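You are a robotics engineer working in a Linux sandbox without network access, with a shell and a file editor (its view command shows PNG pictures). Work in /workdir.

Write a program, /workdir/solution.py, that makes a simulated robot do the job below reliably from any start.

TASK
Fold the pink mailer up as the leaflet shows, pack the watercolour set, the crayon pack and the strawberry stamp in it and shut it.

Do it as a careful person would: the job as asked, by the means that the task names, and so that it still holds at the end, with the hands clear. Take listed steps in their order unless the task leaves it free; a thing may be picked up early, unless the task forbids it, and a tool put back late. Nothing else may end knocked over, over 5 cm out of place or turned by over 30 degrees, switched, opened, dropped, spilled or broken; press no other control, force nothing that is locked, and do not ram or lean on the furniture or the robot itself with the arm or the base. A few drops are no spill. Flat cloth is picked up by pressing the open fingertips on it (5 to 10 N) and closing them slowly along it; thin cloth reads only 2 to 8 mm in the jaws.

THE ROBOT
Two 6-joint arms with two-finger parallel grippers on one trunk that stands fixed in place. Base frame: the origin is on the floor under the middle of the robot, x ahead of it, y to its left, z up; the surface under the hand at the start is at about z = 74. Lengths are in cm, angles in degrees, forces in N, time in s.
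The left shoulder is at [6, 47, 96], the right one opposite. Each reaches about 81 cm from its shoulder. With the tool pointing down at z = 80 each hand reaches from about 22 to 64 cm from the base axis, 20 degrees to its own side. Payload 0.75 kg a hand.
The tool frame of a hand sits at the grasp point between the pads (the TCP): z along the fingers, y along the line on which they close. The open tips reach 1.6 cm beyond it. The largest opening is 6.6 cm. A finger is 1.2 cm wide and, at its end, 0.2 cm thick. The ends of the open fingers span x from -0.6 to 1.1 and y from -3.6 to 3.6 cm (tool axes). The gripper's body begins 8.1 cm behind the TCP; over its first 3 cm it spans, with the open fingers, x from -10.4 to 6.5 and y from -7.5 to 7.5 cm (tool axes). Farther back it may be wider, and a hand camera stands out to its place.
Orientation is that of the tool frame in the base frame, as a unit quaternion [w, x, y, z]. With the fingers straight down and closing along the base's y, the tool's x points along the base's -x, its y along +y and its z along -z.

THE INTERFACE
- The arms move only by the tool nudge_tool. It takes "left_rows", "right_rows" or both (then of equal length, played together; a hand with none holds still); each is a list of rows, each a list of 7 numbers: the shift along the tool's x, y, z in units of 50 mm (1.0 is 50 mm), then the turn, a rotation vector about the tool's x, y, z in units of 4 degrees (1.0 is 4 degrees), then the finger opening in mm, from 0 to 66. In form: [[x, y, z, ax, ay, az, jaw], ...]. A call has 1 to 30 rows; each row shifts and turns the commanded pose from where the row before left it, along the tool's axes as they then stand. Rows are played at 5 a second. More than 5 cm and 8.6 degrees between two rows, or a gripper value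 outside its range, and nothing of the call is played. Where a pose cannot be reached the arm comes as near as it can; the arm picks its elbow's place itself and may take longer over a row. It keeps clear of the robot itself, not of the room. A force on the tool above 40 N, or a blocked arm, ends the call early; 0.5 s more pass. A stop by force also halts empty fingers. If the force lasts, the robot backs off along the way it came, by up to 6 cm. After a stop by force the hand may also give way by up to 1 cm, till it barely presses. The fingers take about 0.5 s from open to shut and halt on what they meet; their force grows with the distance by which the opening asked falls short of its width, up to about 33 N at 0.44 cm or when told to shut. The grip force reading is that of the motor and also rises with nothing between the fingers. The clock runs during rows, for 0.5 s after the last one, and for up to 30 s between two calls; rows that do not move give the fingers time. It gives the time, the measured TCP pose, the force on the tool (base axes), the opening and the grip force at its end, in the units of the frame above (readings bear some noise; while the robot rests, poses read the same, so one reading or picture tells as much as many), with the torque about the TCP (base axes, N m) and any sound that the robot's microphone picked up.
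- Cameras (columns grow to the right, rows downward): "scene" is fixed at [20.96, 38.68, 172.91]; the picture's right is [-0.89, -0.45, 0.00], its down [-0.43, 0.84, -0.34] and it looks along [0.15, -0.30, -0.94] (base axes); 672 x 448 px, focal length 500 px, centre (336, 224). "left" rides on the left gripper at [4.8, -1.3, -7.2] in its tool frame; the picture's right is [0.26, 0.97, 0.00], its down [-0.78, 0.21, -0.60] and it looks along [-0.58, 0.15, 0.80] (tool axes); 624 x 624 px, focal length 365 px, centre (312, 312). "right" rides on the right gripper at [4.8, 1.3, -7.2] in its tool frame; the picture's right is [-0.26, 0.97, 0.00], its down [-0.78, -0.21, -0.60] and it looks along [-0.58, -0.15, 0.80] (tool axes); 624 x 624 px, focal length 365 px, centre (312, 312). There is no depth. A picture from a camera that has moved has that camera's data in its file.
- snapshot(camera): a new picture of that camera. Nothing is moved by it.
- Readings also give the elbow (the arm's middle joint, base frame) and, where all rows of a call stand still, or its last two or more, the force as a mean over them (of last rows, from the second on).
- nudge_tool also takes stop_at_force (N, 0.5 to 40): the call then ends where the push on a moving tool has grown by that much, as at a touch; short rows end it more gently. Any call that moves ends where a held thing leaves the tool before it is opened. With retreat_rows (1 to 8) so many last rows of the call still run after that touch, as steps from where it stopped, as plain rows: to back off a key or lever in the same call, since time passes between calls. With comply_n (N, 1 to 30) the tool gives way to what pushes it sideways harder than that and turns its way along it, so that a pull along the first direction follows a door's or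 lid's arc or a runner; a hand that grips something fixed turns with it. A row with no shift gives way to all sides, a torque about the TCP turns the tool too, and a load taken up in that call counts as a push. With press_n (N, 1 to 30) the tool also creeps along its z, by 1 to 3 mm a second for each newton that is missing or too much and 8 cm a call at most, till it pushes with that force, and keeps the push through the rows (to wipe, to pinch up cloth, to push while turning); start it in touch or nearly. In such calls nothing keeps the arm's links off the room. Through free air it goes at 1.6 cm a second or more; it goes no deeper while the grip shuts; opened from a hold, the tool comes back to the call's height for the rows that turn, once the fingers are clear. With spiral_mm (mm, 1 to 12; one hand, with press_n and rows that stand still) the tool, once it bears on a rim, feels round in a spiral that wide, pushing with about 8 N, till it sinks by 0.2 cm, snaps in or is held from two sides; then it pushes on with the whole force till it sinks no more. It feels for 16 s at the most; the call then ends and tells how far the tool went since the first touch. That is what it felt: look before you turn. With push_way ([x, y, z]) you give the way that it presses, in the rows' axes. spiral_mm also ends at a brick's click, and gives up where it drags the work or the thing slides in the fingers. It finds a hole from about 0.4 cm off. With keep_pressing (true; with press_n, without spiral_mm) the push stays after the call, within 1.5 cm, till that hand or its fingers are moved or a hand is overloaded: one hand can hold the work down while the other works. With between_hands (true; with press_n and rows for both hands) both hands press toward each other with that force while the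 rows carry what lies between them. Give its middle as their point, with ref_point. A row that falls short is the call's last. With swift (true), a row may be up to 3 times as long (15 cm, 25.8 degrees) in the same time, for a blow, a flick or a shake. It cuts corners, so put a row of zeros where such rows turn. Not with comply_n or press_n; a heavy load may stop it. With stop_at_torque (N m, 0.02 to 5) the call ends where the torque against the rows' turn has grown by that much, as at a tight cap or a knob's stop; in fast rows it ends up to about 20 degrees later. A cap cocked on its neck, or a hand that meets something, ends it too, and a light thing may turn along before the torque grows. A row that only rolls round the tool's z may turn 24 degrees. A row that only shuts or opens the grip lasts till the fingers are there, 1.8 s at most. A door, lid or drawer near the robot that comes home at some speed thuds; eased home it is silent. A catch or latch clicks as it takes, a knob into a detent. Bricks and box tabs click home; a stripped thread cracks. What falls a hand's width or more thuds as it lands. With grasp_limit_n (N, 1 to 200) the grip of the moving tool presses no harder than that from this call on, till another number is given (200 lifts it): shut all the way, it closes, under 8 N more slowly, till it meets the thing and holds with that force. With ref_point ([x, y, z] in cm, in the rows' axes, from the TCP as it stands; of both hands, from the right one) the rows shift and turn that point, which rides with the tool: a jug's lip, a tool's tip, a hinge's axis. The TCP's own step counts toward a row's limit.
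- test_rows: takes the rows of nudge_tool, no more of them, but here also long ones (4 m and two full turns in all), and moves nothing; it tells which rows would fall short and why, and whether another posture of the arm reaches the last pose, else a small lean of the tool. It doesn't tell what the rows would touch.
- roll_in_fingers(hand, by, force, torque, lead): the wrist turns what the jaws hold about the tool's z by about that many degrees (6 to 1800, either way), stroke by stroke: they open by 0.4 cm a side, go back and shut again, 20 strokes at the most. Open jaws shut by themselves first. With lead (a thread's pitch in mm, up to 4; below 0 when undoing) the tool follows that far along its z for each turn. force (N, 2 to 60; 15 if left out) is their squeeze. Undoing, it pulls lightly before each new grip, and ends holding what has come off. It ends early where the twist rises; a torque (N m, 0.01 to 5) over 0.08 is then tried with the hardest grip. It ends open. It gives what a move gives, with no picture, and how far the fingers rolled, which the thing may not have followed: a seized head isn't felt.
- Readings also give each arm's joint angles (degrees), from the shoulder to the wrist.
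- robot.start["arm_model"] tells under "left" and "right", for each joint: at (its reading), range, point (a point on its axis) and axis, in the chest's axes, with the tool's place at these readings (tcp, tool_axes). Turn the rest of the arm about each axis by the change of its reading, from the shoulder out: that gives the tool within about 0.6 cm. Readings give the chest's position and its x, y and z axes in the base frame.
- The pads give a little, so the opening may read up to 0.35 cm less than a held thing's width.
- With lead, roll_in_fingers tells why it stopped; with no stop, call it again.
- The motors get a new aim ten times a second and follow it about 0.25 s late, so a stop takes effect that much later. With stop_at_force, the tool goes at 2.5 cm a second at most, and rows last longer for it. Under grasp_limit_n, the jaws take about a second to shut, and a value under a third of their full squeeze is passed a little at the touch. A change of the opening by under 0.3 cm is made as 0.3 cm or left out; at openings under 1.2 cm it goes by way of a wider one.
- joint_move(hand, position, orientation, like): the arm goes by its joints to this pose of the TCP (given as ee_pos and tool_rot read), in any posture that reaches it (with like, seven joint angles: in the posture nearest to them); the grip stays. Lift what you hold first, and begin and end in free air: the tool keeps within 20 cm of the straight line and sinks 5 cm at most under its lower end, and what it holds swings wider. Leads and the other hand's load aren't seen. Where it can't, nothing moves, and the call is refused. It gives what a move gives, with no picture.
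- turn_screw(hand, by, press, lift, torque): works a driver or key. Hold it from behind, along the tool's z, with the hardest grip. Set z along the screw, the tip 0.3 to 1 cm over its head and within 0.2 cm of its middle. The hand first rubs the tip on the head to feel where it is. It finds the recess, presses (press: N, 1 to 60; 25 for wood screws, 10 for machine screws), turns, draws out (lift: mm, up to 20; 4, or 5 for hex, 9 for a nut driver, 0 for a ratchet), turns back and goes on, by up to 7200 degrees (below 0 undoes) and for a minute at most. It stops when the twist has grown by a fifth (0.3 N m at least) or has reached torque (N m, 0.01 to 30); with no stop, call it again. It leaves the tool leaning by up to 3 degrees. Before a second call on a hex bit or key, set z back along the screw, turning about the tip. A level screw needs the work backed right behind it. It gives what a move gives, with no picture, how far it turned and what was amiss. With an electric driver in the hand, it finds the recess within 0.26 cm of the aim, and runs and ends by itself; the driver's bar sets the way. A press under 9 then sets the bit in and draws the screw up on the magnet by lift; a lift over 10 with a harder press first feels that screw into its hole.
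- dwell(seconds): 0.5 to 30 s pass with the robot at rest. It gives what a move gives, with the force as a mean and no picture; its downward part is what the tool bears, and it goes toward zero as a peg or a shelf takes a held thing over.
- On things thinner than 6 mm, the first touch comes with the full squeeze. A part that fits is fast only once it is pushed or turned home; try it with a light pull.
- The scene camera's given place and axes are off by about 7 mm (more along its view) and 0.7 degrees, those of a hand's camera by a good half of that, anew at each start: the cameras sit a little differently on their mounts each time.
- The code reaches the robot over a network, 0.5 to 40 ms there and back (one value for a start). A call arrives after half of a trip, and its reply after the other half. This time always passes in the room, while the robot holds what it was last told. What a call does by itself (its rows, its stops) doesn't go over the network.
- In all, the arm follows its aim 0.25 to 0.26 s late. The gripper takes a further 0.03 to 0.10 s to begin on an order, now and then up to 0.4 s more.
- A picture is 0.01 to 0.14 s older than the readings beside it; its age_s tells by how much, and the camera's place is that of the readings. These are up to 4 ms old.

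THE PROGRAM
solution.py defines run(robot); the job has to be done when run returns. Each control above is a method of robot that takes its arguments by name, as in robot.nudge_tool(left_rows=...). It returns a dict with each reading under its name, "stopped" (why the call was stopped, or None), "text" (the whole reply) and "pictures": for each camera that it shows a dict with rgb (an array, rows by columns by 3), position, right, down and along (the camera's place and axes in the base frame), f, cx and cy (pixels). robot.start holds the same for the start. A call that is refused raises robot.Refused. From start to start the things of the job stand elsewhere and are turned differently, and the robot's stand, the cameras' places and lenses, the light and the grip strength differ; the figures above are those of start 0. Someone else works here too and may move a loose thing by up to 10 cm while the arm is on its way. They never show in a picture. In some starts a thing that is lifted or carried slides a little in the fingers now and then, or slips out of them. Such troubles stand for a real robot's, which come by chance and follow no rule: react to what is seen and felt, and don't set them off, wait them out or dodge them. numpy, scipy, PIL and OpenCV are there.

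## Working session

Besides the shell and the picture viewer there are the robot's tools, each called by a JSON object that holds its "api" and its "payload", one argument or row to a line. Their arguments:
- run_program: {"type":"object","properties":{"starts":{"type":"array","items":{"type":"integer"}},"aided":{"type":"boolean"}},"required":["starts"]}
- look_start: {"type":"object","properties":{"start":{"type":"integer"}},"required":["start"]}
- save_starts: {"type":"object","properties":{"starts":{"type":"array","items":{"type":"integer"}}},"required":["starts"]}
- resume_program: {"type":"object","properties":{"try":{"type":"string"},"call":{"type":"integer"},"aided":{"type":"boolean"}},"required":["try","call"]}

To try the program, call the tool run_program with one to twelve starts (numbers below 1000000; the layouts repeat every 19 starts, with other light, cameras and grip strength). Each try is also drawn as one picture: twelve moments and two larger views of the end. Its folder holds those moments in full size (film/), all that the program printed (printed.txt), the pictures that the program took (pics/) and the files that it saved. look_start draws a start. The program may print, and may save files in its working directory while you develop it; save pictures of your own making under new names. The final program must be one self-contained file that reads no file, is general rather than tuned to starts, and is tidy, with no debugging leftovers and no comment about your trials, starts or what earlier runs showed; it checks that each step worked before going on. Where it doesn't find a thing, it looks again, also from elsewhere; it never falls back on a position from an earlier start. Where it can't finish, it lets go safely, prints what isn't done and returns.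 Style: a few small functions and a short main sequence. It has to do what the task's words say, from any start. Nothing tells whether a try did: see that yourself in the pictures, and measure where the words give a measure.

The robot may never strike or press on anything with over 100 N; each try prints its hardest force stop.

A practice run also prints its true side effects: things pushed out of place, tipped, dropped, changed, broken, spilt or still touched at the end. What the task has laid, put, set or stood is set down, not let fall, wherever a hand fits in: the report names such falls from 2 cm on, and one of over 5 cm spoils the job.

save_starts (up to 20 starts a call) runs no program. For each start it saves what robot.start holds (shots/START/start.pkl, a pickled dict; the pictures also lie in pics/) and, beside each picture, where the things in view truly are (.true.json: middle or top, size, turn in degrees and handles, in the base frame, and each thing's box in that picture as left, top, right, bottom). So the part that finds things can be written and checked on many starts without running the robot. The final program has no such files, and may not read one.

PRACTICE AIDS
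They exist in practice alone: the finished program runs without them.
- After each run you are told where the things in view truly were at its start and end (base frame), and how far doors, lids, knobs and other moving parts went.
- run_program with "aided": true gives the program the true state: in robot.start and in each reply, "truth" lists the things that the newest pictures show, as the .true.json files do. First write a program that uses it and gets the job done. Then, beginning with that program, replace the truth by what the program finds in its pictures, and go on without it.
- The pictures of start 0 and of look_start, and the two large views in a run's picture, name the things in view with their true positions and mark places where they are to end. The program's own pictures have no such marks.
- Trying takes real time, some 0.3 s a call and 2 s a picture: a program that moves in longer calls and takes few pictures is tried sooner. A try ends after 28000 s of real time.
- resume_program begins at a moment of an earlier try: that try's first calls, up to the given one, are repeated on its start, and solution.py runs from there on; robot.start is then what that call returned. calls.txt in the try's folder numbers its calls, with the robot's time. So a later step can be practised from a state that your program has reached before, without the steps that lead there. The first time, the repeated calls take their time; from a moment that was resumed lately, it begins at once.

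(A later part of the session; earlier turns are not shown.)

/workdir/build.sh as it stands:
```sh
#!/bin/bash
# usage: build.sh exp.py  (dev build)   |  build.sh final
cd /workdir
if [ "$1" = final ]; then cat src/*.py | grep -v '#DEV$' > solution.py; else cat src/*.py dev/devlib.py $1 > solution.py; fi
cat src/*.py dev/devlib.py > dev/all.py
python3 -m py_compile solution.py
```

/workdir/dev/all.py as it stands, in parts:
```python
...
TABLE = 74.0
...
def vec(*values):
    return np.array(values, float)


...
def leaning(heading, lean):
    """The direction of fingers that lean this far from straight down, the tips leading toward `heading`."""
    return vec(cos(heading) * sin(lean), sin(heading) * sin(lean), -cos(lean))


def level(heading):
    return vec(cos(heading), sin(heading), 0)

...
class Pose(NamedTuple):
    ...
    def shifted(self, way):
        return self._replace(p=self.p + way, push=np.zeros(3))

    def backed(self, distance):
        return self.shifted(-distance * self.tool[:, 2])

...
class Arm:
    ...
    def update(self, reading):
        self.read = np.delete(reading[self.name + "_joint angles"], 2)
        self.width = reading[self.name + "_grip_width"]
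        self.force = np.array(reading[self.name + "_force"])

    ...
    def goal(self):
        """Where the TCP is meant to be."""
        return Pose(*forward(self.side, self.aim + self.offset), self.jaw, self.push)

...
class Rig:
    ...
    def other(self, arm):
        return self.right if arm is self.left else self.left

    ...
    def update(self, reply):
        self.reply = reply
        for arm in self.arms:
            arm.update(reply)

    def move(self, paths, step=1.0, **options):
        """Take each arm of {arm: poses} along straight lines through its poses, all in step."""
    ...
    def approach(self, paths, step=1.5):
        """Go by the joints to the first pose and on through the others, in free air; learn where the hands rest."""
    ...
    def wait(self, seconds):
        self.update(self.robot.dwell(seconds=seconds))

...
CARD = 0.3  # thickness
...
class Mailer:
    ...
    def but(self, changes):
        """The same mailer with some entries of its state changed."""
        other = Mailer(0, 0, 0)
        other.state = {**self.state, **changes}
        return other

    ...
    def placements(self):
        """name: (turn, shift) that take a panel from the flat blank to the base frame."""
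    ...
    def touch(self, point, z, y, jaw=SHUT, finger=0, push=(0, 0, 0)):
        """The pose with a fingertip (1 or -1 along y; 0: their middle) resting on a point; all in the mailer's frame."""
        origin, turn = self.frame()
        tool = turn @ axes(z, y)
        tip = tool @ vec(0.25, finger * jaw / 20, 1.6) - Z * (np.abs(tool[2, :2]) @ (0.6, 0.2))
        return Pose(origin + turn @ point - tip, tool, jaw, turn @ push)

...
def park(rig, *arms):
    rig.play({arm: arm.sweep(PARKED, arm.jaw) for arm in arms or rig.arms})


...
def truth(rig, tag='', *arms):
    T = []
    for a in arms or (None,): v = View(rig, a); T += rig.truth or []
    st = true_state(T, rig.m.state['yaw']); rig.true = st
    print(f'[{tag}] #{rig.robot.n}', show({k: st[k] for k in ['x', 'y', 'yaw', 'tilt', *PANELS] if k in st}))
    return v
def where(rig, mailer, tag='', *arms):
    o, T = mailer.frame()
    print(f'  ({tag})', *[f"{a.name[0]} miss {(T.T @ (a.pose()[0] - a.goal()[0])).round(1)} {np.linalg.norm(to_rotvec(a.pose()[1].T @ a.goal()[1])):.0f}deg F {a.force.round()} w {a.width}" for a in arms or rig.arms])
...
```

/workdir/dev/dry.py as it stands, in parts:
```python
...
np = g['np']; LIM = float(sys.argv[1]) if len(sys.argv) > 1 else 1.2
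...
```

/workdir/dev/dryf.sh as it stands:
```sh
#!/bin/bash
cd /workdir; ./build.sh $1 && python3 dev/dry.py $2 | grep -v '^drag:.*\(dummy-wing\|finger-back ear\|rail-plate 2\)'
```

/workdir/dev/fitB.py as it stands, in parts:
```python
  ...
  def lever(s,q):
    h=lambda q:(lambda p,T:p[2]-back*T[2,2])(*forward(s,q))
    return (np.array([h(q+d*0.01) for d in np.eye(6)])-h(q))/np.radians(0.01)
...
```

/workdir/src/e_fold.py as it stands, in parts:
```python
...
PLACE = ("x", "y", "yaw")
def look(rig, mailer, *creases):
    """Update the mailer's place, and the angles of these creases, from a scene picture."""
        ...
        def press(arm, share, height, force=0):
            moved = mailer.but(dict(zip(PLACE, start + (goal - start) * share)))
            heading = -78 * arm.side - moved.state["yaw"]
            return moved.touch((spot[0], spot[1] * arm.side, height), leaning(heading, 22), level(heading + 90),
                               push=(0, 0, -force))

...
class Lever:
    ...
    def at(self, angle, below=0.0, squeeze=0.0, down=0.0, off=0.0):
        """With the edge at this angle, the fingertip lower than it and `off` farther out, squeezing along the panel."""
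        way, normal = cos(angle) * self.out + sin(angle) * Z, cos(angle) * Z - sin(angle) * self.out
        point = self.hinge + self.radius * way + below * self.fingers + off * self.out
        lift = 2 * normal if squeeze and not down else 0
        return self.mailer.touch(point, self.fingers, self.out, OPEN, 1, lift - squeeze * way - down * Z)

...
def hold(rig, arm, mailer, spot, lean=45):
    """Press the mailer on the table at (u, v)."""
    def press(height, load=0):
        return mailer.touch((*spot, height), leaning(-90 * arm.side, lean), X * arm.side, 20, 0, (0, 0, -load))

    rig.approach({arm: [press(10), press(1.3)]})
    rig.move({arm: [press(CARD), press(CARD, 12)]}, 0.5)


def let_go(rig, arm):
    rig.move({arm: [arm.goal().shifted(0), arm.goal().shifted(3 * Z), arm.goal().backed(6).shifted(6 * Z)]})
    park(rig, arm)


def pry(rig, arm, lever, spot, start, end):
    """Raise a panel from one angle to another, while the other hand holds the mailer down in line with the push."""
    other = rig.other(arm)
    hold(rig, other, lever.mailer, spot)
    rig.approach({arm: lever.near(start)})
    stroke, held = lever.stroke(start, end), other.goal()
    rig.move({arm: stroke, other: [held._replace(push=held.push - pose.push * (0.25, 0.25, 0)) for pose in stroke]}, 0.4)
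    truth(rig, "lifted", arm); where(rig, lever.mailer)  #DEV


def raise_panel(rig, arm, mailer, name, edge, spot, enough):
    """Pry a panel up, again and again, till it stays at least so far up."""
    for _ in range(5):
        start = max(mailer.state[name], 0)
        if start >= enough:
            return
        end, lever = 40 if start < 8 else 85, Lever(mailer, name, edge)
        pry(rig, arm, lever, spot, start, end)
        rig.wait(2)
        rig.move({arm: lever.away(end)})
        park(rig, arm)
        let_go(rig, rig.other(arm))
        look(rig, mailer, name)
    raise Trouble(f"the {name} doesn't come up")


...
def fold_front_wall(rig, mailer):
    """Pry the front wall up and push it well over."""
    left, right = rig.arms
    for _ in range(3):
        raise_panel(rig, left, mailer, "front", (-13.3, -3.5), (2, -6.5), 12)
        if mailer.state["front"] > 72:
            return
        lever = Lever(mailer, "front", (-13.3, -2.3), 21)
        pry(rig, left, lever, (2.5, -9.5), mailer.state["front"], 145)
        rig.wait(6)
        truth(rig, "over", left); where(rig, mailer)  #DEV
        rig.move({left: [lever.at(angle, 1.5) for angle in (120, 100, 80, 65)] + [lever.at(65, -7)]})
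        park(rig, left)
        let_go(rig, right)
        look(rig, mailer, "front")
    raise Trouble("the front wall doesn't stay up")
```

```bash
cd /workdir; python3 - <<'E'
s=open('src/e_fold.py').read()
s=s.replace('mailer.state["front"], 145)','mailer.state["front"], 137)')
s=s.replace("def pry(rig, arm, lever, spot, start, end):","def pry(rig, arm, lever, start, end):")
s=s.replace("    hold(rig, other, lever.mailer, spot)\n","")
s=s.replace("def raise_panel(rig, arm, mailer, name, edge, spot, enough):","def raise_panel(rig, arm, mailer, name, edge, spot, enough, lean=45):")
s=s.replace("        pry(rig, arm, lever, spot, start, end)\n","        hold(rig, rig.other(arm), mailer, spot, lean)\n        pry(rig, arm, lever, start, end)\n")
s=s.replace("        pry(rig, left, lever, (2.5, -9.5), mailer","        hold(rig, right, mailer, (2.5, -9.5))\n        pry(rig, left, lever, mailer")
s=s.replace("    rig.approach({arm: [press(10), press(1.3)]})\n    rig.move({arm: [press(CARD), press(CARD, 12)]}, 0.5)","    rig.approach({arm: [press(1.3).backed(12), press(1.3)]})\n    rig.move({arm: [press(CARD), press(CARD, 12)]}, 0.5)")
s=s.replace("[arm.goal().shifted(0), arm.goal().shifted(3 * Z), arm.goal().backed(6).shifted(6 * Z)]","[arm.goal().shifted(0), arm.goal().shifted(Z), arm.goal().backed(12).shifted(Z)]")
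s+='''

def turn_ear(rig, arm, mailer, name, angle=148):
    """Push an ear round its crease from outside, well past square."""
    ear, back = (name, arm.side), name == "back ear"

    def push(turned, off=0.5):
        turn, shift = mailer.but({**dict.fromkeys(PLACE, 0), ear: turned}).placements()[ear]
        point = shift + turn @ vec(9.6 if back else -9.6, 14.8 * arm.side, -off) - TABLE * Z
        heading = arm.side * np.interp(turned, (30, 140), (-90, -58) if back else (-90, -100))
        if back:
            return mailer.touch(point, leaning(heading, np.interp(turned, (60, 140), (52, 42))), arm.side * level(heading))
        return mailer.touch(point, leaning(heading, 42), level(heading + 90))

    start = mailer.state[ear]
    rig.approach({arm: [push(start, 1.8).backed(10), push(start, 1.8)]})
    rig.move({arm: [push(turned) for turned in np.linspace(start, angle, 13)]}, 0.8)
    rig.wait(4)
    truth(rig, "ear", arm); where(rig, mailer)  #DEV
    rig.move({arm: [push(turned) for turned in np.linspace(angle, 70, 6)] + [push(70).backed(10)]})
    park(rig, arm)
    mailer.state[ear] = 82


def fold_ears(rig, mailer):
    for arm in rig.arms:
        hold(rig, rig.other(arm), mailer, *(((-1, -7), 30) if arm.side > 0 else ((-1, 4), 20)))
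        for name in ("back ear", "front ear"):
            turn_ear(rig, arm, mailer, name)
        let_go(rig, rig.other(arm))
        look(rig, mailer)
'''
open('src/e_fold.py','w').write(s)
E
cat > dev/e16.py <<'E'
def run(robot):
    rig, m = at(robot, '040_start5', 156)
    m.state.update({'front': 91, 'back': 77, 'lid': 4, ('front ear', 1): -31, ('front ear', -1): -31})
    fold_ears(rig, m)
E
dev/dryf.sh dev/e16.py
```

```text
  File "solution.py", line 835, in fold_ears
    turn_ear(rig, arm, mailer, name)
  File "solution.py", line 823, in turn_ear
    rig.move({arm: [push(turned) for turned in np.linspace(start, angle, 13)]}, 0.8)
  File "solution.py", line 260, in move
    tracks[arm] += [(arm.reach(p, tool), jaw, push) for p, tool, jaw, push in between]
  File "solution.py", line 207, in reach
    raise Trouble(f"the {self.name} hand can't reach {np.round(p, 1)}")
sol.Trouble: the right hand can't reach [42.7  0.8 79.2]

fold_ears:835/turn_ear:823 l cam-wing L 0.0
fold_ears:835/turn_ear:826 l cam-wing L 0.0
fold_ears:835/turn_ear:822 l finger-front ear L 0.5
fold_ears:833/hold:729 l cam-back ear L 1.1
fold_ears:833/hold:730 l cam-front ear L 0.5; cam-back ear L 0.4
```

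```bash
cd /workdir; ls; ls src dev runs | head -150; wc -l src/*.py dev/*.py; cat build.sh
```

```text
__pycache__
build.sh
dev
last.sh
pics
runs
shots
solution.py
src
start0
dev:
all.py
clear.py
crop.py
devlib.py
dry.py
dryf.sh
e1.py
e10.py
e11.py
e12.py
e13.py
e14.py
e15.py
e16.py
e2.py
e3.py
e4.py
e5.py
e6.py
e7.py
e8.py
e9.py
fit0.py
fit1.py
fit2.py
fitA.py
fitB.py
geo1.py
kin.py
lib0.py
maps.py
mont.py
ortho.py
t1.py

runs:
002_start0
003_start0
004_start11
005_start5
006_start5
007_start5
008_start5
009_start5
010_start5
011_start5
012_start5
013_start5
014_start5
015_start5
016_start5
017_start11
017_start12
017_start18
017_start5
018_start5
019_start5
020_start5
021_start5
022_start5
023_start5
024_start5
025_start5
026_start5
027_start5
028_start5
029_start5
030_start5
031_start5
032_start5
033_start5
034_start5
035_start5
036_start5
037_start5
038_start5
039_start5
040_start5

src:
a_head.py
b_arm.py
c_vision.py
d_setup.py
e_fold.py
    71 src/a_head.py
   215 src/b_arm.py
   300 src/c_vision.py
    53 src/d_setup.py
   198 src/e_fold.py
   953 dev/all.py
    32 dev/clear.py
    10 dev/crop.py
   116 dev/devlib.py
    42 dev/dry.py
    10 dev/e1.py
    17 dev/e10.py
    12 dev/e11.py
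    13 dev/e12.py
    16 dev/e13.py
     6 dev/e14.py
    12 dev/e15.py
     4 dev/e16.py
    17 dev/e2.py
    28 dev/e3.py
    21 dev/e4.py
    23 dev/e5.py
    21 dev/e6.py
    22 dev/e7.py
    25 dev/e8.py
    23 dev/e9.py
    76 dev/fit0.py
    19 dev/fit1.py
    46 dev/fit2.py
    19 dev/fitA.py
    16 dev/fitB.py
    32 dev/geo1.py
    25 dev/kin.py
    17 dev/lib0.py
    17 dev/maps.py
    17 dev/mont.py
    15 dev/ortho.py
     9 dev/t1.py
  2568 total
#!/bin/bash
# usage: build.sh exp.py  (dev build)   |  build.sh final
cd /workdir
if [ "$1" = final ]; then cat src/*.py | grep -v '#DEV$' > solution.py; else cat src/*.py dev/devlib.py $1 > solution.py; fi
cat src/*.py dev/devlib.py > dev/all.py
python3 -m py_compile solution.py
```

```bash
cd /workdir; cat src/a_head.py src/b_arm.py
```

```text
"""Fold the pink mailer, pack the three things from the board in it and shut it.

Lengths are in cm and angles in degrees. The mailer's frame has its origin on the table under the middle of the
bottom panel, u (first axis) toward the lid, v to the left and w up.
"""
from typing import NamedTuple

import cv2
import numpy as np
from scipy.ndimage import map_coordinates
from scipy.optimize import least_squares
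from scipy.spatial.transform import Rotation

X, Y, Z = np.eye(3)
SIDE = {"left": 1, "right": -1}
TABLE = 74.0


class Trouble(Exception):
    """A step did not work."""


def vec(*values):
    return np.array(values, float)


def unit(v):
    return np.asarray(v, float) / np.linalg.norm(v)


def sin(angle):
    return np.sin(np.radians(angle))


def cos(angle):
    return np.cos(np.radians(angle))


def wrap(angle, period=360.0):
    return (angle + period / 2) % period - period / 2


def rot(axis, angle):
    """Rotation matrix about a unit axis."""
    x, y, z = axis
    k = np.array([[0, -z, y], [z, 0, -x], [-y, x, 0]])
    return np.eye(3) + sin(angle) * k + (1 - cos(angle)) * k @ k


def from_rotvec(v):
    return Rotation.from_rotvec(v, degrees=True).as_matrix()


def to_rotvec(matrix):
    return Rotation.from_matrix(matrix).as_rotvec(degrees=True)


def axes(z, y):
    """Tool axes with the fingers along z, closing as nearly along y as possible."""
    z = unit(z)
    y = unit(y - z * np.dot(y, z))
    return np.column_stack([np.cross(y, z), y, z])


def leaning(heading, lean):
    """The direction of fingers that lean this far from straight down, the tips leading toward `heading`."""
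    return vec(cos(heading) * sin(lean), sin(heading) * sin(lean), -cos(lean))


def level(heading):
    return vec(cos(heading), sin(heading), 0)

# ---------------------------------------------------------------- arms

UPPER_ARM, ELBOW_BEND, FOREARM, WRIST_TO_TCP = 30.59, 11.23, 30.0, 19.98
WRIST_AXES = np.array([[0, 0, 1], [0, 1, 0], [-1, 0, 0.0]])
JOINT_LOW, JOINT_HIGH = vec(-60, -60, 20, -150, 8, -167), vec(120, 67, 160, 150, 122, 167)
STIFFNESS = vec(135, 135, 165, 40, 70, 40)  # of the joints, N m per radian
OPEN, SHUT = 66.0, 0.0
LOG = []  #DEV


def forward(side, q):
    """TCP position and tool axes at these six joint angles."""
    turn = rot(Z, -side * q[0])
    p = vec(6, 47 * side, 96) + turn @ rot(Y, q[1] + ELBOW_BEND) @ Z * UPPER_ARM
    turn = turn @ rot(Y, q[1] + q[2] - 90)
    p = p + turn[:, 0] * FOREARM
    turn = turn @ rot(X, -side * q[3]) @ rot(Y, q[4]) @ rot(X, -side * q[5])
    return p + turn[:, 0] * WRIST_TO_TCP, turn @ WRIST_AXES


def inverse(side, p, tool):
    """Joint angles for a TCP pose, or None where it is out of reach."""
    w = p - tool[:, 2] * WRIST_TO_TCP - vec(6, 47 * side, 96)
    d = np.linalg.norm(w)
    if not 10 < d < UPPER_ARM + FOREARM - 0.01:
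        return None
    heading = np.degrees(np.arctan2(w[1], w[0]))
    shoulder = np.degrees(np.arctan2(np.hypot(w[0], w[1]), w[2])
                          - np.arccos((d * d + UPPER_ARM ** 2 - FOREARM ** 2) / (2 * d * UPPER_ARM)))
    elbow = 180 - np.degrees(np.arccos((UPPER_ARM ** 2 + FOREARM ** 2 - d * d) / (2 * UPPER_ARM * FOREARM)))
    m = (rot(Z, heading) @ rot(Y, shoulder + elbow - 90)).T @ tool @ WRIST_AXES.T
    roll, pitch, spin = np.degrees([np.arctan2(m[1, 0], -m[2, 0]), np.arccos(np.clip(m[0, 0], -1, 1)),
                                    np.arctan2(m[0, 1], m[0, 2])])
    return vec(-side * heading, shoulder - ELBOW_BEND, elbow + ELBOW_BEND, -side * roll, pitch, -side * spin)


def lag(side, q, way):
    """How far each joint stays behind its command, by weight and by friction, having last moved that way."""
    p, tool = forward(side, q)
    reach = np.linalg.norm((p - 14 * tool[:, 2])[:2] - (6, 47 * side))
    return vec(0.18, 0.0245 * reach, 0.55, 0.15, 0.25, 0.2) * way - vec(0, 0.031 * reach, 0.3, 0, 0, 0)


def wind_up(side, q, push):
    """How far each joint's command has to lead for the fingertips to push with this force."""
    poses = [forward(side, q + step) for step in np.vstack([np.zeros(6), np.eye(6)])]
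    tips = np.array([p + 1.6 * tool[:, 2] for p, tool in poses])
    return np.degrees(np.degrees((tips[1:] - tips[0]) / 100) @ push / STIFFNESS)


class Pose(NamedTuple):
    """A TCP position, tool axes, an opening in mm, and the force that the hand is to exert there."""
    p: np.ndarray
    tool: np.ndarray
    jaw: float
    push: np.ndarray = np.zeros(3)

    def shifted(self, way):
        return self._replace(p=self.p + way, push=np.zeros(3))

    def backed(self, distance):
        return self.shifted(-distance * self.tool[:, 2])

    def toward(self, other, share):
        p, jaw, push = (self[i] + (other[i] - self[i]) * share for i in (0, 2, 3))
        return Pose(p, self.tool @ from_rotvec(to_rotvec(self.tool.T @ other.tool) * share), jaw, push)

    def rows_to(self, other, step):
        return 1 + int(max(np.linalg.norm(other.p - self.p) / step, abs(other.jaw - self.jaw) / 16,
                           np.linalg.norm(to_rotvec(self.tool.T @ other.tool)) / 4,
                           np.linalg.norm((other.push - self.push) * (1, 1, 0.3))))


class Arm:
    """One arm: its calibration, where it is meant to be and what it was last told."""

    def __init__(self, name, reading):
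        self.name, self.side = name, SIDE[name]
        self.offset = np.zeros(6)  # true joint angles minus read ones
        self.mount = np.zeros(6)  # shift and turn of the camera on its mount
        self.sag = np.zeros(3)  # commanded place minus the one reached, apart from friction
        self.jaw = OPEN
        self.update(reading)
        self.restart()

    def restart(self):
        """Carry on from where the arm stands."""
        self.aim = self.drive = self.read.copy()
        self.push = np.zeros(3)
        self.trail = np.zeros(6)  # -1 to 1: the way each joint last moved
        self.told = forward(self.side, self.read)

    def update(self, reading):
        self.read = np.delete(reading[self.name + "_joint angles"], 2)
        self.width = reading[self.name + "_grip_width"]
        self.force = np.array(reading[self.name + "_force"])

    def pose(self):
        """Where the TCP truly is."""
        return forward(self.side, self.read + self.offset)

    def goal(self):
        """Where the TCP is meant to be."""
        return Pose(*forward(self.side, self.aim + self.offset), self.jaw, self.push)

    def learn(self):
        self.sag = np.clip(self.sag + self.goal()[0] - self.pose()[0], -1, 1)

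    def joints(self, p, tool):
        """The joint readings at which the TCP truly has this pose, or None."""
        q = inverse(self.side, p, tool)
        if q is None:
            return None
        q = q - self.offset
        return q if np.all((q > JOINT_LOW) & (q < JOINT_HIGH)) else None

    def row(self, q, jaw, push):
        """The row that takes the arm on to the joint readings q, with its friction made up for."""
        p, tool = forward(self.side, q)
        drive = inverse(self.side, p + self.sag, tool)
        drive = q if drive is None or np.abs(drive - q).max() > 20 else drive
        drive = drive + wind_up(self.side, q, push) if push.any() else drive
        self.trail = np.clip(self.trail + (drive - self.drive) / 0.25, -1, 1)
        self.aim, self.drive, self.jaw, self.push = q, drive, jaw, push
        p, tool = forward(self.side, drive + lag(self.side, drive, self.trail))
        p0, tool0 = self.told
        shift, swing = p - p0, to_rotvec(tool0.T @ tool)
        share = 1 / max(1, np.linalg.norm(shift) / 4.9, np.linalg.norm(swing) / 8.4)
        self.told = p0 + shift * share, tool0 @ from_rotvec(swing * share)
        return [float(x) for x in (*tool0.T @ shift * share / 5, *swing * share / 4, jaw)]

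    def reach(self, p, tool):
        q = self.joints(p, tool)
        if q is None:
            raise Trouble(f"the {self.name} hand can't reach {np.round(p, 1)}")
        return q

    def sweep(self, q, jaw):
        """Joint readings and openings, row by row, on the way to q by the joints."""
        poses = [forward(self.side, self.aim + (q - self.aim) * t) for t in np.linspace(0, 1, 13)]
        n = 12 * max(max(np.linalg.norm(b[0] - a[0]) / 2.8, np.linalg.norm(to_rotvec(a[1].T @ b[1])) / 6.0)
                     for a, b in zip(poses, poses[1:]))
        return [(self.aim + (q - self.aim) * t, jaw, np.zeros(3)) for t in np.linspace(0, 1, int(n) + 2)[1:]]


class Rig:
    """The robot with both arms and the scene camera's calibration."""

    def __init__(self, robot):
        self.robot = robot
        self.left, self.right = self.arms = [Arm(name, robot.start) for name in SIDE]
        self.scene_mount = np.zeros(6)
        for arm in self.arms:
            self.align(arm)

    def other(self, arm):
        return self.right if arm is self.left else self.left

    def play(self, tracks, **options):
        """Play {arm: track} together. Tells whether every row was played."""
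        n = max(len(track) for track in tracks.values())
        tracks = {arm: track + track[-1:] * (n - len(track)) for arm, track in tracks.items()}
        for i in range(0, n, 30):
            rows = {arm.name + "_rows": [arm.row(*step) for step in track[i:i + 30]] for arm, track in tracks.items()}
            reply = self.robot.nudge_tool(**rows, **options)
            self.update(reply)
            for a in tracks: LOG.append((a.name, inverse(a.side, *a.told), a.read, a.aim, a.drive, a.trail, a.force, reply["time_s"]))  #DEV
            short = [arm for arm in self.arms if reply["stopped"] or f"{arm.name} hand out of reach" in reply["text"]]
            for arm in short:
                print("SHORT", arm.name, reply["stopped"], [l for l in reply["text"].split("\n") if "reach" in l])  #DEV
                arm.restart()
            if short:
                return False
        return True

    def update(self, reply):
        self.reply = reply
        for arm in self.arms:
            arm.update(reply)

    def move(self, paths, step=1.0, **options):
        """Take each arm of {arm: poses} along straight lines through its poses, all in step."""
        tracks, last = {arm: [] for arm in paths}, {arm: arm.goal() for arm in paths}
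        for stage in zip(*paths.values()):
            n = max(last[arm].rows_to(pose, step) for arm, pose in zip(paths, stage))
            for arm, pose in zip(paths, stage):
                between = [last[arm].toward(pose, share) for share in np.arange(1, n + 1) / n]
                tracks[arm] += [(arm.reach(p, tool), jaw, push) for p, tool, jaw, push in between]
                last[arm] = pose
        for arm, track in tracks.items():
            if np.abs(np.diff([arm.aim] + [row[0] for row in track], axis=0)).max() > 40:
                raise Trouble(f"the {arm.name} wrist would have to flip")
        return self.play(tracks, **options)

    def approach(self, paths, step=1.5):
        """Go by the joints to the first pose and on through the others, in free air; learn where the hands rest."""
        for arm in paths:
            arm.sag = np.zeros(3)
        self.play({arm: arm.sweep(arm.reach(*poses[0][:2]), poses[0].jaw) for arm, poses in paths.items()})
        self.move({arm: poses[1:] for arm, poses in paths.items()}, step)
        for arm in paths:
            arm.learn()

    def wait(self, seconds):
        self.update(self.robot.dwell(seconds=seconds))

    def align(self, arm):
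        """In free air: name the present pose outright, so that later rows add to a command that is known."""
        p, tool = forward(arm.side, arm.read)
        told = p, tool
        self.update(self.robot.joint_move(hand=arm.name, position=p.tolist(), like=np.insert(arm.read, 2, 0).tolist(),
                                          orientation=np.roll(Rotation.from_matrix(tool).as_quat(), 1).tolist()))
        arm.restart()
        arm.told = told
```

```bash
cd /workdir; cat src/c_vision.py src/d_setup.py
```

```text
# ---------------------------------------------------------------- the mailer's shape

CARD = 0.3  # thickness
HALF_DEPTH, HALF_WIDTH, HEIGHT = 6.65, 10.83, 6.8


def mirrored(half):
    return half + [(u, -v) for u, v in reversed(half)]


def panel_table():
    """name: (parent, point on its crease, crease axis for folding up, outline in the flat blank)."""
    panels = {
        "base": (None, (0, 0), X, mirrored([(-6.65, 10.83), (6.65, 10.83)])),
        "front": ("base", (-6.65, 0), Y, mirrored([(-13.3, 1.2), (-13.3, 10.5), (-6.65, 10.5)]) + [(-12.4, 0)]),
        "back": ("base", (6.65, 0), -Y, mirrored([(6.65, 10.5), (13.45, 10.5)])),
        "lid": ("back", (13.45, 0), -Y, mirrored([(13.45, 9.7), (26.15, 9.7)])),
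        "tuck": ("lid", (26.15, 0), -Y, mirrored([(26.15, 9.23), (30.5, 9.23), (31.9, 8.65), (32.5, 7.27)])),
    }
    ear = [(6.85, 10.5), (6.9, 16.65), (11.77, 16.65), (13.07, 14.1), (13.25, 10.5)]
    wing = [(13.6, 9.7), (14.5, 11.97), (15.95, 13.5), (17.8, 14.8), (19.3, 15.53), (23.7, 15.53), (25.7, 9.7)]
    for s in (1, -1):
        for name, parent, v, outline in (
                ("front ear", "front", 10.5, [(-u, v) for u, v in ear]),
                ("back ear", "back", 10.5, ear),
                ("wing", "lid", 9.7, wing),
                ("outer", "base", 10.83, [(-6.7, 10.83), (-6.7, 17.65), (6.7, 17.65), (6.7, 10.83)]),
                ("top", ("outer", s), 17.65, [(-6.4, 17.65), (-6.4, 18.34), (6.4, 18.34), (6.4, 17.65)]),
                ("inner", ("top", s), 18.34, [(-6.35, 18.34), (-6.1, 24.87), (6.1, 24.87), (6.35, 18.34)])):
            panels[name, s] = (parent, (0, s * v), s * X, [(a, s * b) for a, b in outline])
    return {name: (parent, vec(*point, CARD / 2), axis, np.array([(u, v, CARD / 2) for u, v in outline]))
            for name, (parent, point, axis, outline) in panels.items()}


PANELS = panel_table()
SLOTS = [np.array([(u + a, v + b, CARD / 2) for a, b in ((-1.35, -0.2), (1.35, -0.2), (1.35, 0.2), (-1.35, 0.2))])
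         for u in (-3.4, 3.4) for v in (-10.14, 10.14)]


class Mailer:
    """Where the mailer lies and how far each crease is folded."""

    def __init__(self, x, y, yaw):
        self.state = {"x": x, "y": y, "yaw": yaw, **{name: 0.0 for name in PANELS}}

    def but(self, changes):
        """The same mailer with some entries of its state changed."""
        other = Mailer(0, 0, 0)
        other.state = {**self.state, **changes}
        return other

    def frame(self):
        return vec(self.state["x"], self.state["y"], TABLE), rot(Z, self.state["yaw"])

    def placements(self):
        """name: (turn, shift) that take a panel from the flat blank to the base frame."""
        origin, turn = self.frame()
        placed = {None: (turn, origin)}
        for name, (parent, point, axis, _) in PANELS.items():
            turn, shift = placed[parent]
            fold = turn @ rot(axis, self.state[name])
            placed[name] = fold, shift + turn @ point - fold @ point
        return placed

    def touch(self, point, z, y, jaw=SHUT, finger=0, push=(0, 0, 0)):
        """The pose with a fingertip (1 or -1 along y; 0: their middle) resting on a point; all in the mailer's frame."""
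        origin, turn = self.frame()
        tool = turn @ axes(z, y)
        tip = tool @ vec(0.25, finger * jaw / 20, 1.6) - Z * (np.abs(tool[2, :2]) @ (0.6, 0.2))
        return Pose(origin + turn @ point - tip, tool, jaw, turn @ push)

    def pinch(self, name, point, z, y, jaw=SHUT):
        """The pose with the TCP at a point (u, v) of a panel; point and tool axes are given as in the flat blank."""
        turn, shift = self.placements()[name]
        return Pose(shift + turn @ vec(*point, CARD / 2), turn @ axes(z, y), jaw)

    def outlines(self):
        """The corners of the panels, then those of the slots."""
        placed = self.placements()
        shapes = [(name, panel[3]) for name, panel in PANELS.items()] + [("base", slot) for slot in SLOTS]
        return [outline @ placed[name][0].T + placed[name][1] for name, outline in shapes]

    def edge_points(self):
        corners = np.vstack(self.outlines())
        return corners[EDGE_FROM] + (corners[EDGE_TO] - corners[EDGE_FROM]) * EDGE_SHARE[:, None]


def edge_samples(spacing=0.6):
    """For points spread along all edges: the corners they lie between and how far along."""
    samples, first = [], 0
    for outline in Mailer(0, 0, 0).outlines():
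        for i, j in zip(range(len(outline)), np.roll(range(len(outline)), -1)):
            n = int(np.linalg.norm(outline[j] - outline[i]) / spacing)
            samples += [(first + i, first + j, (k + 0.5) / n) for k in range(n if n > 1 else 0)]
        first += len(outline)
    return (np.array(column) for column in zip(*samples))


EDGE_FROM, EDGE_TO, EDGE_SHARE = edge_samples()


# ---------------------------------------------------------------- pictures

CAMERA_PLACE = vec(4.82, -1.27, -7.22)  # of the left hand, in its tool frame; the right one is mirrored
CAMERA_AXES = axes(vec(-0.578, 0.152, 0.802), vec(-0.775, 0.204, -0.597))


class View:
    """A picture, and the calibrated camera that took it."""

    def __init__(self, rig, arm=None):
        name = arm.name if arm else "scene"
        reply = rig.robot.snapshot(camera=name)
        picture = reply["pictures"][name]
        rig.truth = reply.get("truth")  #DEV
        self.rig, self.arm, self.rgb, self.f = rig, arm, picture["rgb"], picture["f"]
        self.centre = vec(picture["cx"], picture["cy"]) - 0.5
        self.given = np.array(picture["position"]), axes(picture["along"], np.array(picture["down"]))
        self.read = arm.read.copy() if arm else None
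        self.aim()

    def aim(self):
        """Work out the camera's true place and axes from the present calibration."""
        if self.arm:
            mirror = vec(1, self.arm.side, 1)
            p, tool = forward(self.arm.side, self.read + self.arm.offset)
            self.place = p + tool @ (CAMERA_PLACE * mirror + self.arm.mount[:3])
            self.axes = tool @ from_rotvec(self.arm.mount[3:]) @ (
                CAMERA_AXES * mirror[:, None] * vec(self.arm.side, 1, 1))
        else:
            self.place = self.given[0] + self.rig.scene_mount[:3]
            self.axes = from_rotvec(self.rig.scene_mount[3:]) @ self.given[1]

    def depth(self, points):
        return (points - self.place) @ self.axes[:, 2]

    def project(self, points):
        seen = (points - self.place) @ self.axes
        return seen[..., :2] / np.maximum(seen[..., 2:], 0.5) * self.f + self.centre

    def colours(self):
        """How pink each pixel is (below 0: the blue table), and whether it shows something other than the robot."""
        r, g, b = cv2.split(cv2.GaussianBlur(self.rgb.astype(np.float32), (0, 0), 0.8))
        pink = np.minimum(r - g, r + b - 2 * g + 10) / (r + g + b + 60)
        return pink, (r + g + b > 330) | (b - r > 0.09 * (r + g + b) + 12) | (pink > 0.075) & (r - g > 20)

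    def plan(self, image, height, middle, reach, scale):
        """An image of this view as seen from above on a level plane: rows along x, columns along y."""
        ticks = np.arange(-reach * scale, reach * scale + 1) / scale
        x, y = np.meshgrid(ticks + middle[0], ticks + middle[1], indexing="ij")
        points = np.stack([x, y, np.full_like(x, height)], -1)
        pixels = np.where(self.depth(points)[..., None] > 1, self.project(points), -9).astype(np.float32)
        return cv2.remap(image, pixels[..., 0], pixels[..., 1], cv2.INTER_LINEAR)

    def silhouette(self, mailer):
        mask = np.zeros(self.rgb.shape[:2], np.uint8)
        for i, outline in enumerate(mailer.outlines()):
            if self.depth(outline).min() > 0.5 or i < len(PANELS):
                corners = np.clip(self.project(in_front(outline, self)), -3e3, 3e3)
                if len(corners) > 2 and (i < len(PANELS) or not mailer.state["front"]):
                    cv2.fillPoly(mask, [np.round(corners * 8).astype(np.int32)], int(i < len(PANELS)), shift=3)
        return mask


def in_front(outline, view, near=2.0):
    """The part of a polygon that lies in front of the camera."""
    kept, depth = [], view.depth(outline) - near
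    for a, b, da, db in zip(outline, np.roll(outline, -1, 0), depth, np.roll(depth, -1)):
        if da > 0:
            kept.append(a)
        if da * db < 0:
            kept.append(a + (b - a) * da / (da - db))
    return np.reshape(kept, (-1, 3))


def sample(image, pixels):
    return map_coordinates(image, [pixels[..., 1], pixels[..., 0]], order=1, output=np.float32)


def match_edges(view, mailer, reach):
    """Seek the mailer's outline within `reach` pixels of where it is expected: (samples, pixels, normals)."""
    corners, points = np.vstack(mailer.outlines()), mailer.edge_points()
    pixels = view.project(points)
    along = view.project(points + (corners[EDGE_TO] - corners[EDGE_FROM]) * 0.01) - pixels
    normals = along[:, ::-1] * vec(1, -1) / (np.linalg.norm(along, axis=1, keepdims=True) + 1e-9)
    mask = view.silhouette(mailer)
    sides = sample(mask, pixels - 2 * normals) - sample(mask, pixels + 2 * normals)
    inside = np.all((pixels > 4) & (pixels < np.array(mask.shape[::-1]) - 5), axis=1)
    index = np.flatnonzero((np.abs(sides) > 0.7) & inside & (view.depth(points) > 3))
    normals = normals[index] * np.sign(sides[index])[:, None]
    steps = np.arange(-reach - 4, reach + 5)
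    lines = pixels[index, None] + normals[:, None] * steps[:, None]
    pink, clear = (sample(image, lines) for image in view.colours())
    fits = (pink[:, 1:-7] > 0.045) & (clear[:, 1:-7] > 0.9) & (
        (pink[:, 7:-1] < 0.02) & (clear[:, 7:-1] > 0.9) | (pink[:, 6:-2] < 0.0) & (clear[:, 6:-2] > 0.9))
    drop = (pink[:, 2:-6] + pink[:, 3:-5] - pink[:, 5:-3] - pink[:, 6:-2]) / 2
    score = drop * fits / (1 + (steps[4:-4] / reach) ** 2)
    best, rows = np.clip(score.argmax(1), 1, 2 * reach - 1), np.arange(len(index))
    before, at, after = (np.maximum(drop[rows, best + k], 0) for k in (-1, 0, 1))
    shift = steps[4:-4][best] + (after - before) / (before + at + after + 1e-9)
    found = score.max(1) > 0.03
    return index[found], (pixels[index] + normals * shift[:, None])[found], normals[found]


def fit_edges(views, mailer, start, spread, apply, reaches, extra=lambda: ()):
    """Adjust values, which `apply` puts into effect, till the outline matches. Gives the pixel errors left."""
    values = start
    for reach in reaches:
        apply(values)
        matches = [match_edges(view, mailer, reach) for view in views]

        def errors(trial):
            apply(trial)
            points = mailer.edge_points()
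            return np.concatenate([((view.project(points[index]) - pixels) * normals).sum(1)
                                   for view, (index, pixels, normals) in zip(views, matches)])

        def cost(trial):
            e = errors(trial) / max(reach / 5, 1)
            return np.r_[np.sign(e) * np.sqrt(np.log1p(e * e)), (trial - start) / spread * 2, extra()]

        values = least_squares(cost, values, x_scale=spread, max_nfev=8).x
    return errors(values)


def fit_mailer(views, mailer, spread, reaches=(30, 18, 10, 6, 4)):
    """Refine those entries of the mailer's state that `spread` names, each uncertain by about that much."""
    def apply(values):
        mailer.state.update(zip(spread, values))

    start = vec(*(mailer.state[name] for name in spread))
    return fit_edges(views, mailer, start, vec(*spread.values()), apply, reaches)


def scan(views, mailer, name, angles):
    """Set a crease to that one of the angles at which the mailer covers the most pink and the least else."""
    votes = [np.where(pink > 0.04, 1, -1) * clear for pink, clear in (view.colours() for view in views)]
    mailer.state[name] = max(angles, key=lambda angle: sum(
        (view.silhouette(mailer.but({name: angle})) * vote).sum() for view, vote in zip(views, votes)))


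def find_blank(view):
    """Match the flat blank's shape against the pink in the scene picture."""
    scale, middle, reach = 2, (38, 5), 70
    pink, clear = view.colours()
    votes = view.plan(np.where(pink > 0.05, 1, -1).astype(np.float32) * clear, TABLE, middle, reach, scale)
    best = (0, None)
    for yaw in range(-180, 180, 3):
        shape = np.zeros((72 * scale + 1,) * 2, np.float32)
        for outline in Mailer(36, 36, yaw).outlines()[:len(PANELS)]:
            cv2.fillPoly(shape, [np.round(outline[:, 1::-1] * scale).astype(np.int32)], 1)
        shape = 2 * shape - cv2.dilate(shape, np.ones((9, 9)))
        _, score, _, (column, row) = cv2.minMaxLoc(cv2.matchTemplate(votes, shape, cv2.TM_CCORR))
        if score > best[0]:
            best = score, Mailer(middle[0] - reach + row / scale + 36, middle[1] - reach + column / scale + 36, yaw)
    return best[1] if best[0] > 600 * scale ** 2 else None


FINGERTIPS = np.array([[0.82, -3.3, 1.6], [0.82, 3.3, 1.6]])  # the corners next to the camera, with open jaws


def find_fingertips(views):
    """The pixels of both fingertips: the fingers are what stays dark in all of one hand's pictures."""
    dark = cv2.GaussianBlur(np.max([view.rgb for view in views], axis=(0, 3)), (0, 0), 0.8) < 120
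    rows, columns = np.nonzero(dark)
    pixels, side, found = np.c_[columns, rows].astype(float), views[0].arm.side, []
    for tip, way in zip(expected_fingertips(views[0])[::side], (vec(0.7 * side, -0.7), vec(-0.15 * side, -1))):
        near = pixels[np.linalg.norm(pixels - tip, axis=1) < 70]
        found.append(near[np.argsort(near @ way)[-3:]].mean(0) + way if len(near) > 3 else tip)
    return np.array(found[::side])


def expected_fingertips(view):
    p, tool = forward(view.arm.side, view.read + view.arm.offset)
    return view.project(p + FINGERTIPS @ tool.T)


def calibrate(rig, mailer, views):
    """Fit the joints' offsets, the cameras' mounts and the blank's place to pictures of the flat blank."""
    own = [[view for view in views if view.arm is arm] for arm in rig.arms]
    tips = [find_fingertips(group) for group in own]

    def apply(values):
        mailer.state.update(zip(("x", "y", "yaw"), values))
        (rig.scene_mount, rig.left.offset, rig.left.mount, rig.right.offset,
         rig.right.mount) = values[3:].reshape(5, 6).copy()
        for view in views:
            view.aim()

    def tip_errors():
        return np.ravel([expected_fingertips(group[0]) - pixels for group, pixels in zip(own, tips)]) * 1.5

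    start = np.r_[[mailer.state[name] for name in ("x", "y", "yaw")], np.zeros(30)]
    spread = np.r_[3, 3, 3, [0.7] * 6, [0.8, 0.6, 0.6, 3, 2, 4, *[0.35] * 6] * 2]
    errors = fit_edges(views, mailer, start, spread, apply, (70, 50, 35, 20, 10, 6, 4), tip_errors)
    print("calib", len(errors), np.median(np.abs(errors)).round(2), np.mean(np.abs(errors) < 1.5).round(2), "tips", (tip_errors() / 1.5).round(1), [round(mailer.state[k], 2) for k in ("x", "y", "yaw")])  #DEV
    print(" scene", rig.scene_mount.round(2), "\n", *[(a.offset.round(2), a.mount.round(2)) for a in rig.arms])  #DEV
    return len(errors) > 600 and np.median(np.abs(errors)) < 1.0


# ---------------------------------------------------------------- getting ready

PARKED = vec(8, 12, 78, 0, 90, 8)  # joint readings with the hand up and out of the scene camera's way


def park(rig, *arms):
    rig.play({arm: arm.sweep(PARKED, arm.jaw) for arm in arms or rig.arms})


def viewpoint(arm, target, heading, lean, facing, distance):
    """Joint readings at which the hand's camera, turned toward `facing`, looks at the target; or None."""
    tool = axes(leaning(heading, lean), rot(Z, facing) @ Y)
    mirror = vec(1, arm.side, 1)
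    p = target - tool @ (CAMERA_AXES[:, 2] * mirror * distance + CAMERA_PLACE * mirror)
    return arm.joints(p, tool) if p[2] > TABLE + 8 and min(p[0], p[0] - 14 * tool[0, 2]) > 30 else None


def survey(rig, arm, mailer, count=7):
    """Pictures of the flat blank from postures that differ as much as possible."""
    origin, turn = mailer.frame()
    target = origin + turn @ vec(6, 0, 0)
    options = [viewpoint(arm, target, heading, lean, facing, distance)
               for heading in range(0, 360, 45) for lean in (10, 25, 40) for facing in range(0, 360, 30)
               for distance in (24, 30, 36)]
    options = np.array([q for q in options if q is not None and abs(q[3]) < 60 and 30 < q[4] and abs(q[5]) < 150
                        and (forward(arm.side, q)[1] @ CAMERA_AXES[:, 2])[2] < -0.75 and forward(arm.side, q)[0][0] < 50])
    weight = vec(2, 1, 1, 1.5, 1, 0.5)
    chosen = [options[np.argmin(np.abs((options - options.mean(0)) * weight).sum(1))]]
    while len(chosen) < count:
        chosen.append(options[np.argmax(np.min([np.linalg.norm((options - q) * weight, axis=1) for q in chosen], 0))])
    views = []
    for q in sorted(chosen, key=lambda q: q[5]):
        rig.play({arm: arm.sweep(q, OPEN)})
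        views.append(View(rig, arm))
    park(rig, arm)
    return views


def get_ready(rig):
    """Find the blank and calibrate arms and cameras on it."""
    park(rig)
    scene = View(rig)
    mailer = find_blank(scene)
    if mailer is None:
        raise Trouble("the flat mailer isn't in view")
    fit_mailer([scene], mailer, {"x": 2, "y": 2, "yaw": 3}, (8, 4))
    views = [scene] + survey(rig, rig.left, mailer) + survey(rig, rig.right, mailer)
    rig.views = views  #DEV
    if not calibrate(rig, mailer, views):
        raise Trouble("the cameras' pictures don't agree")
    return mailer
```

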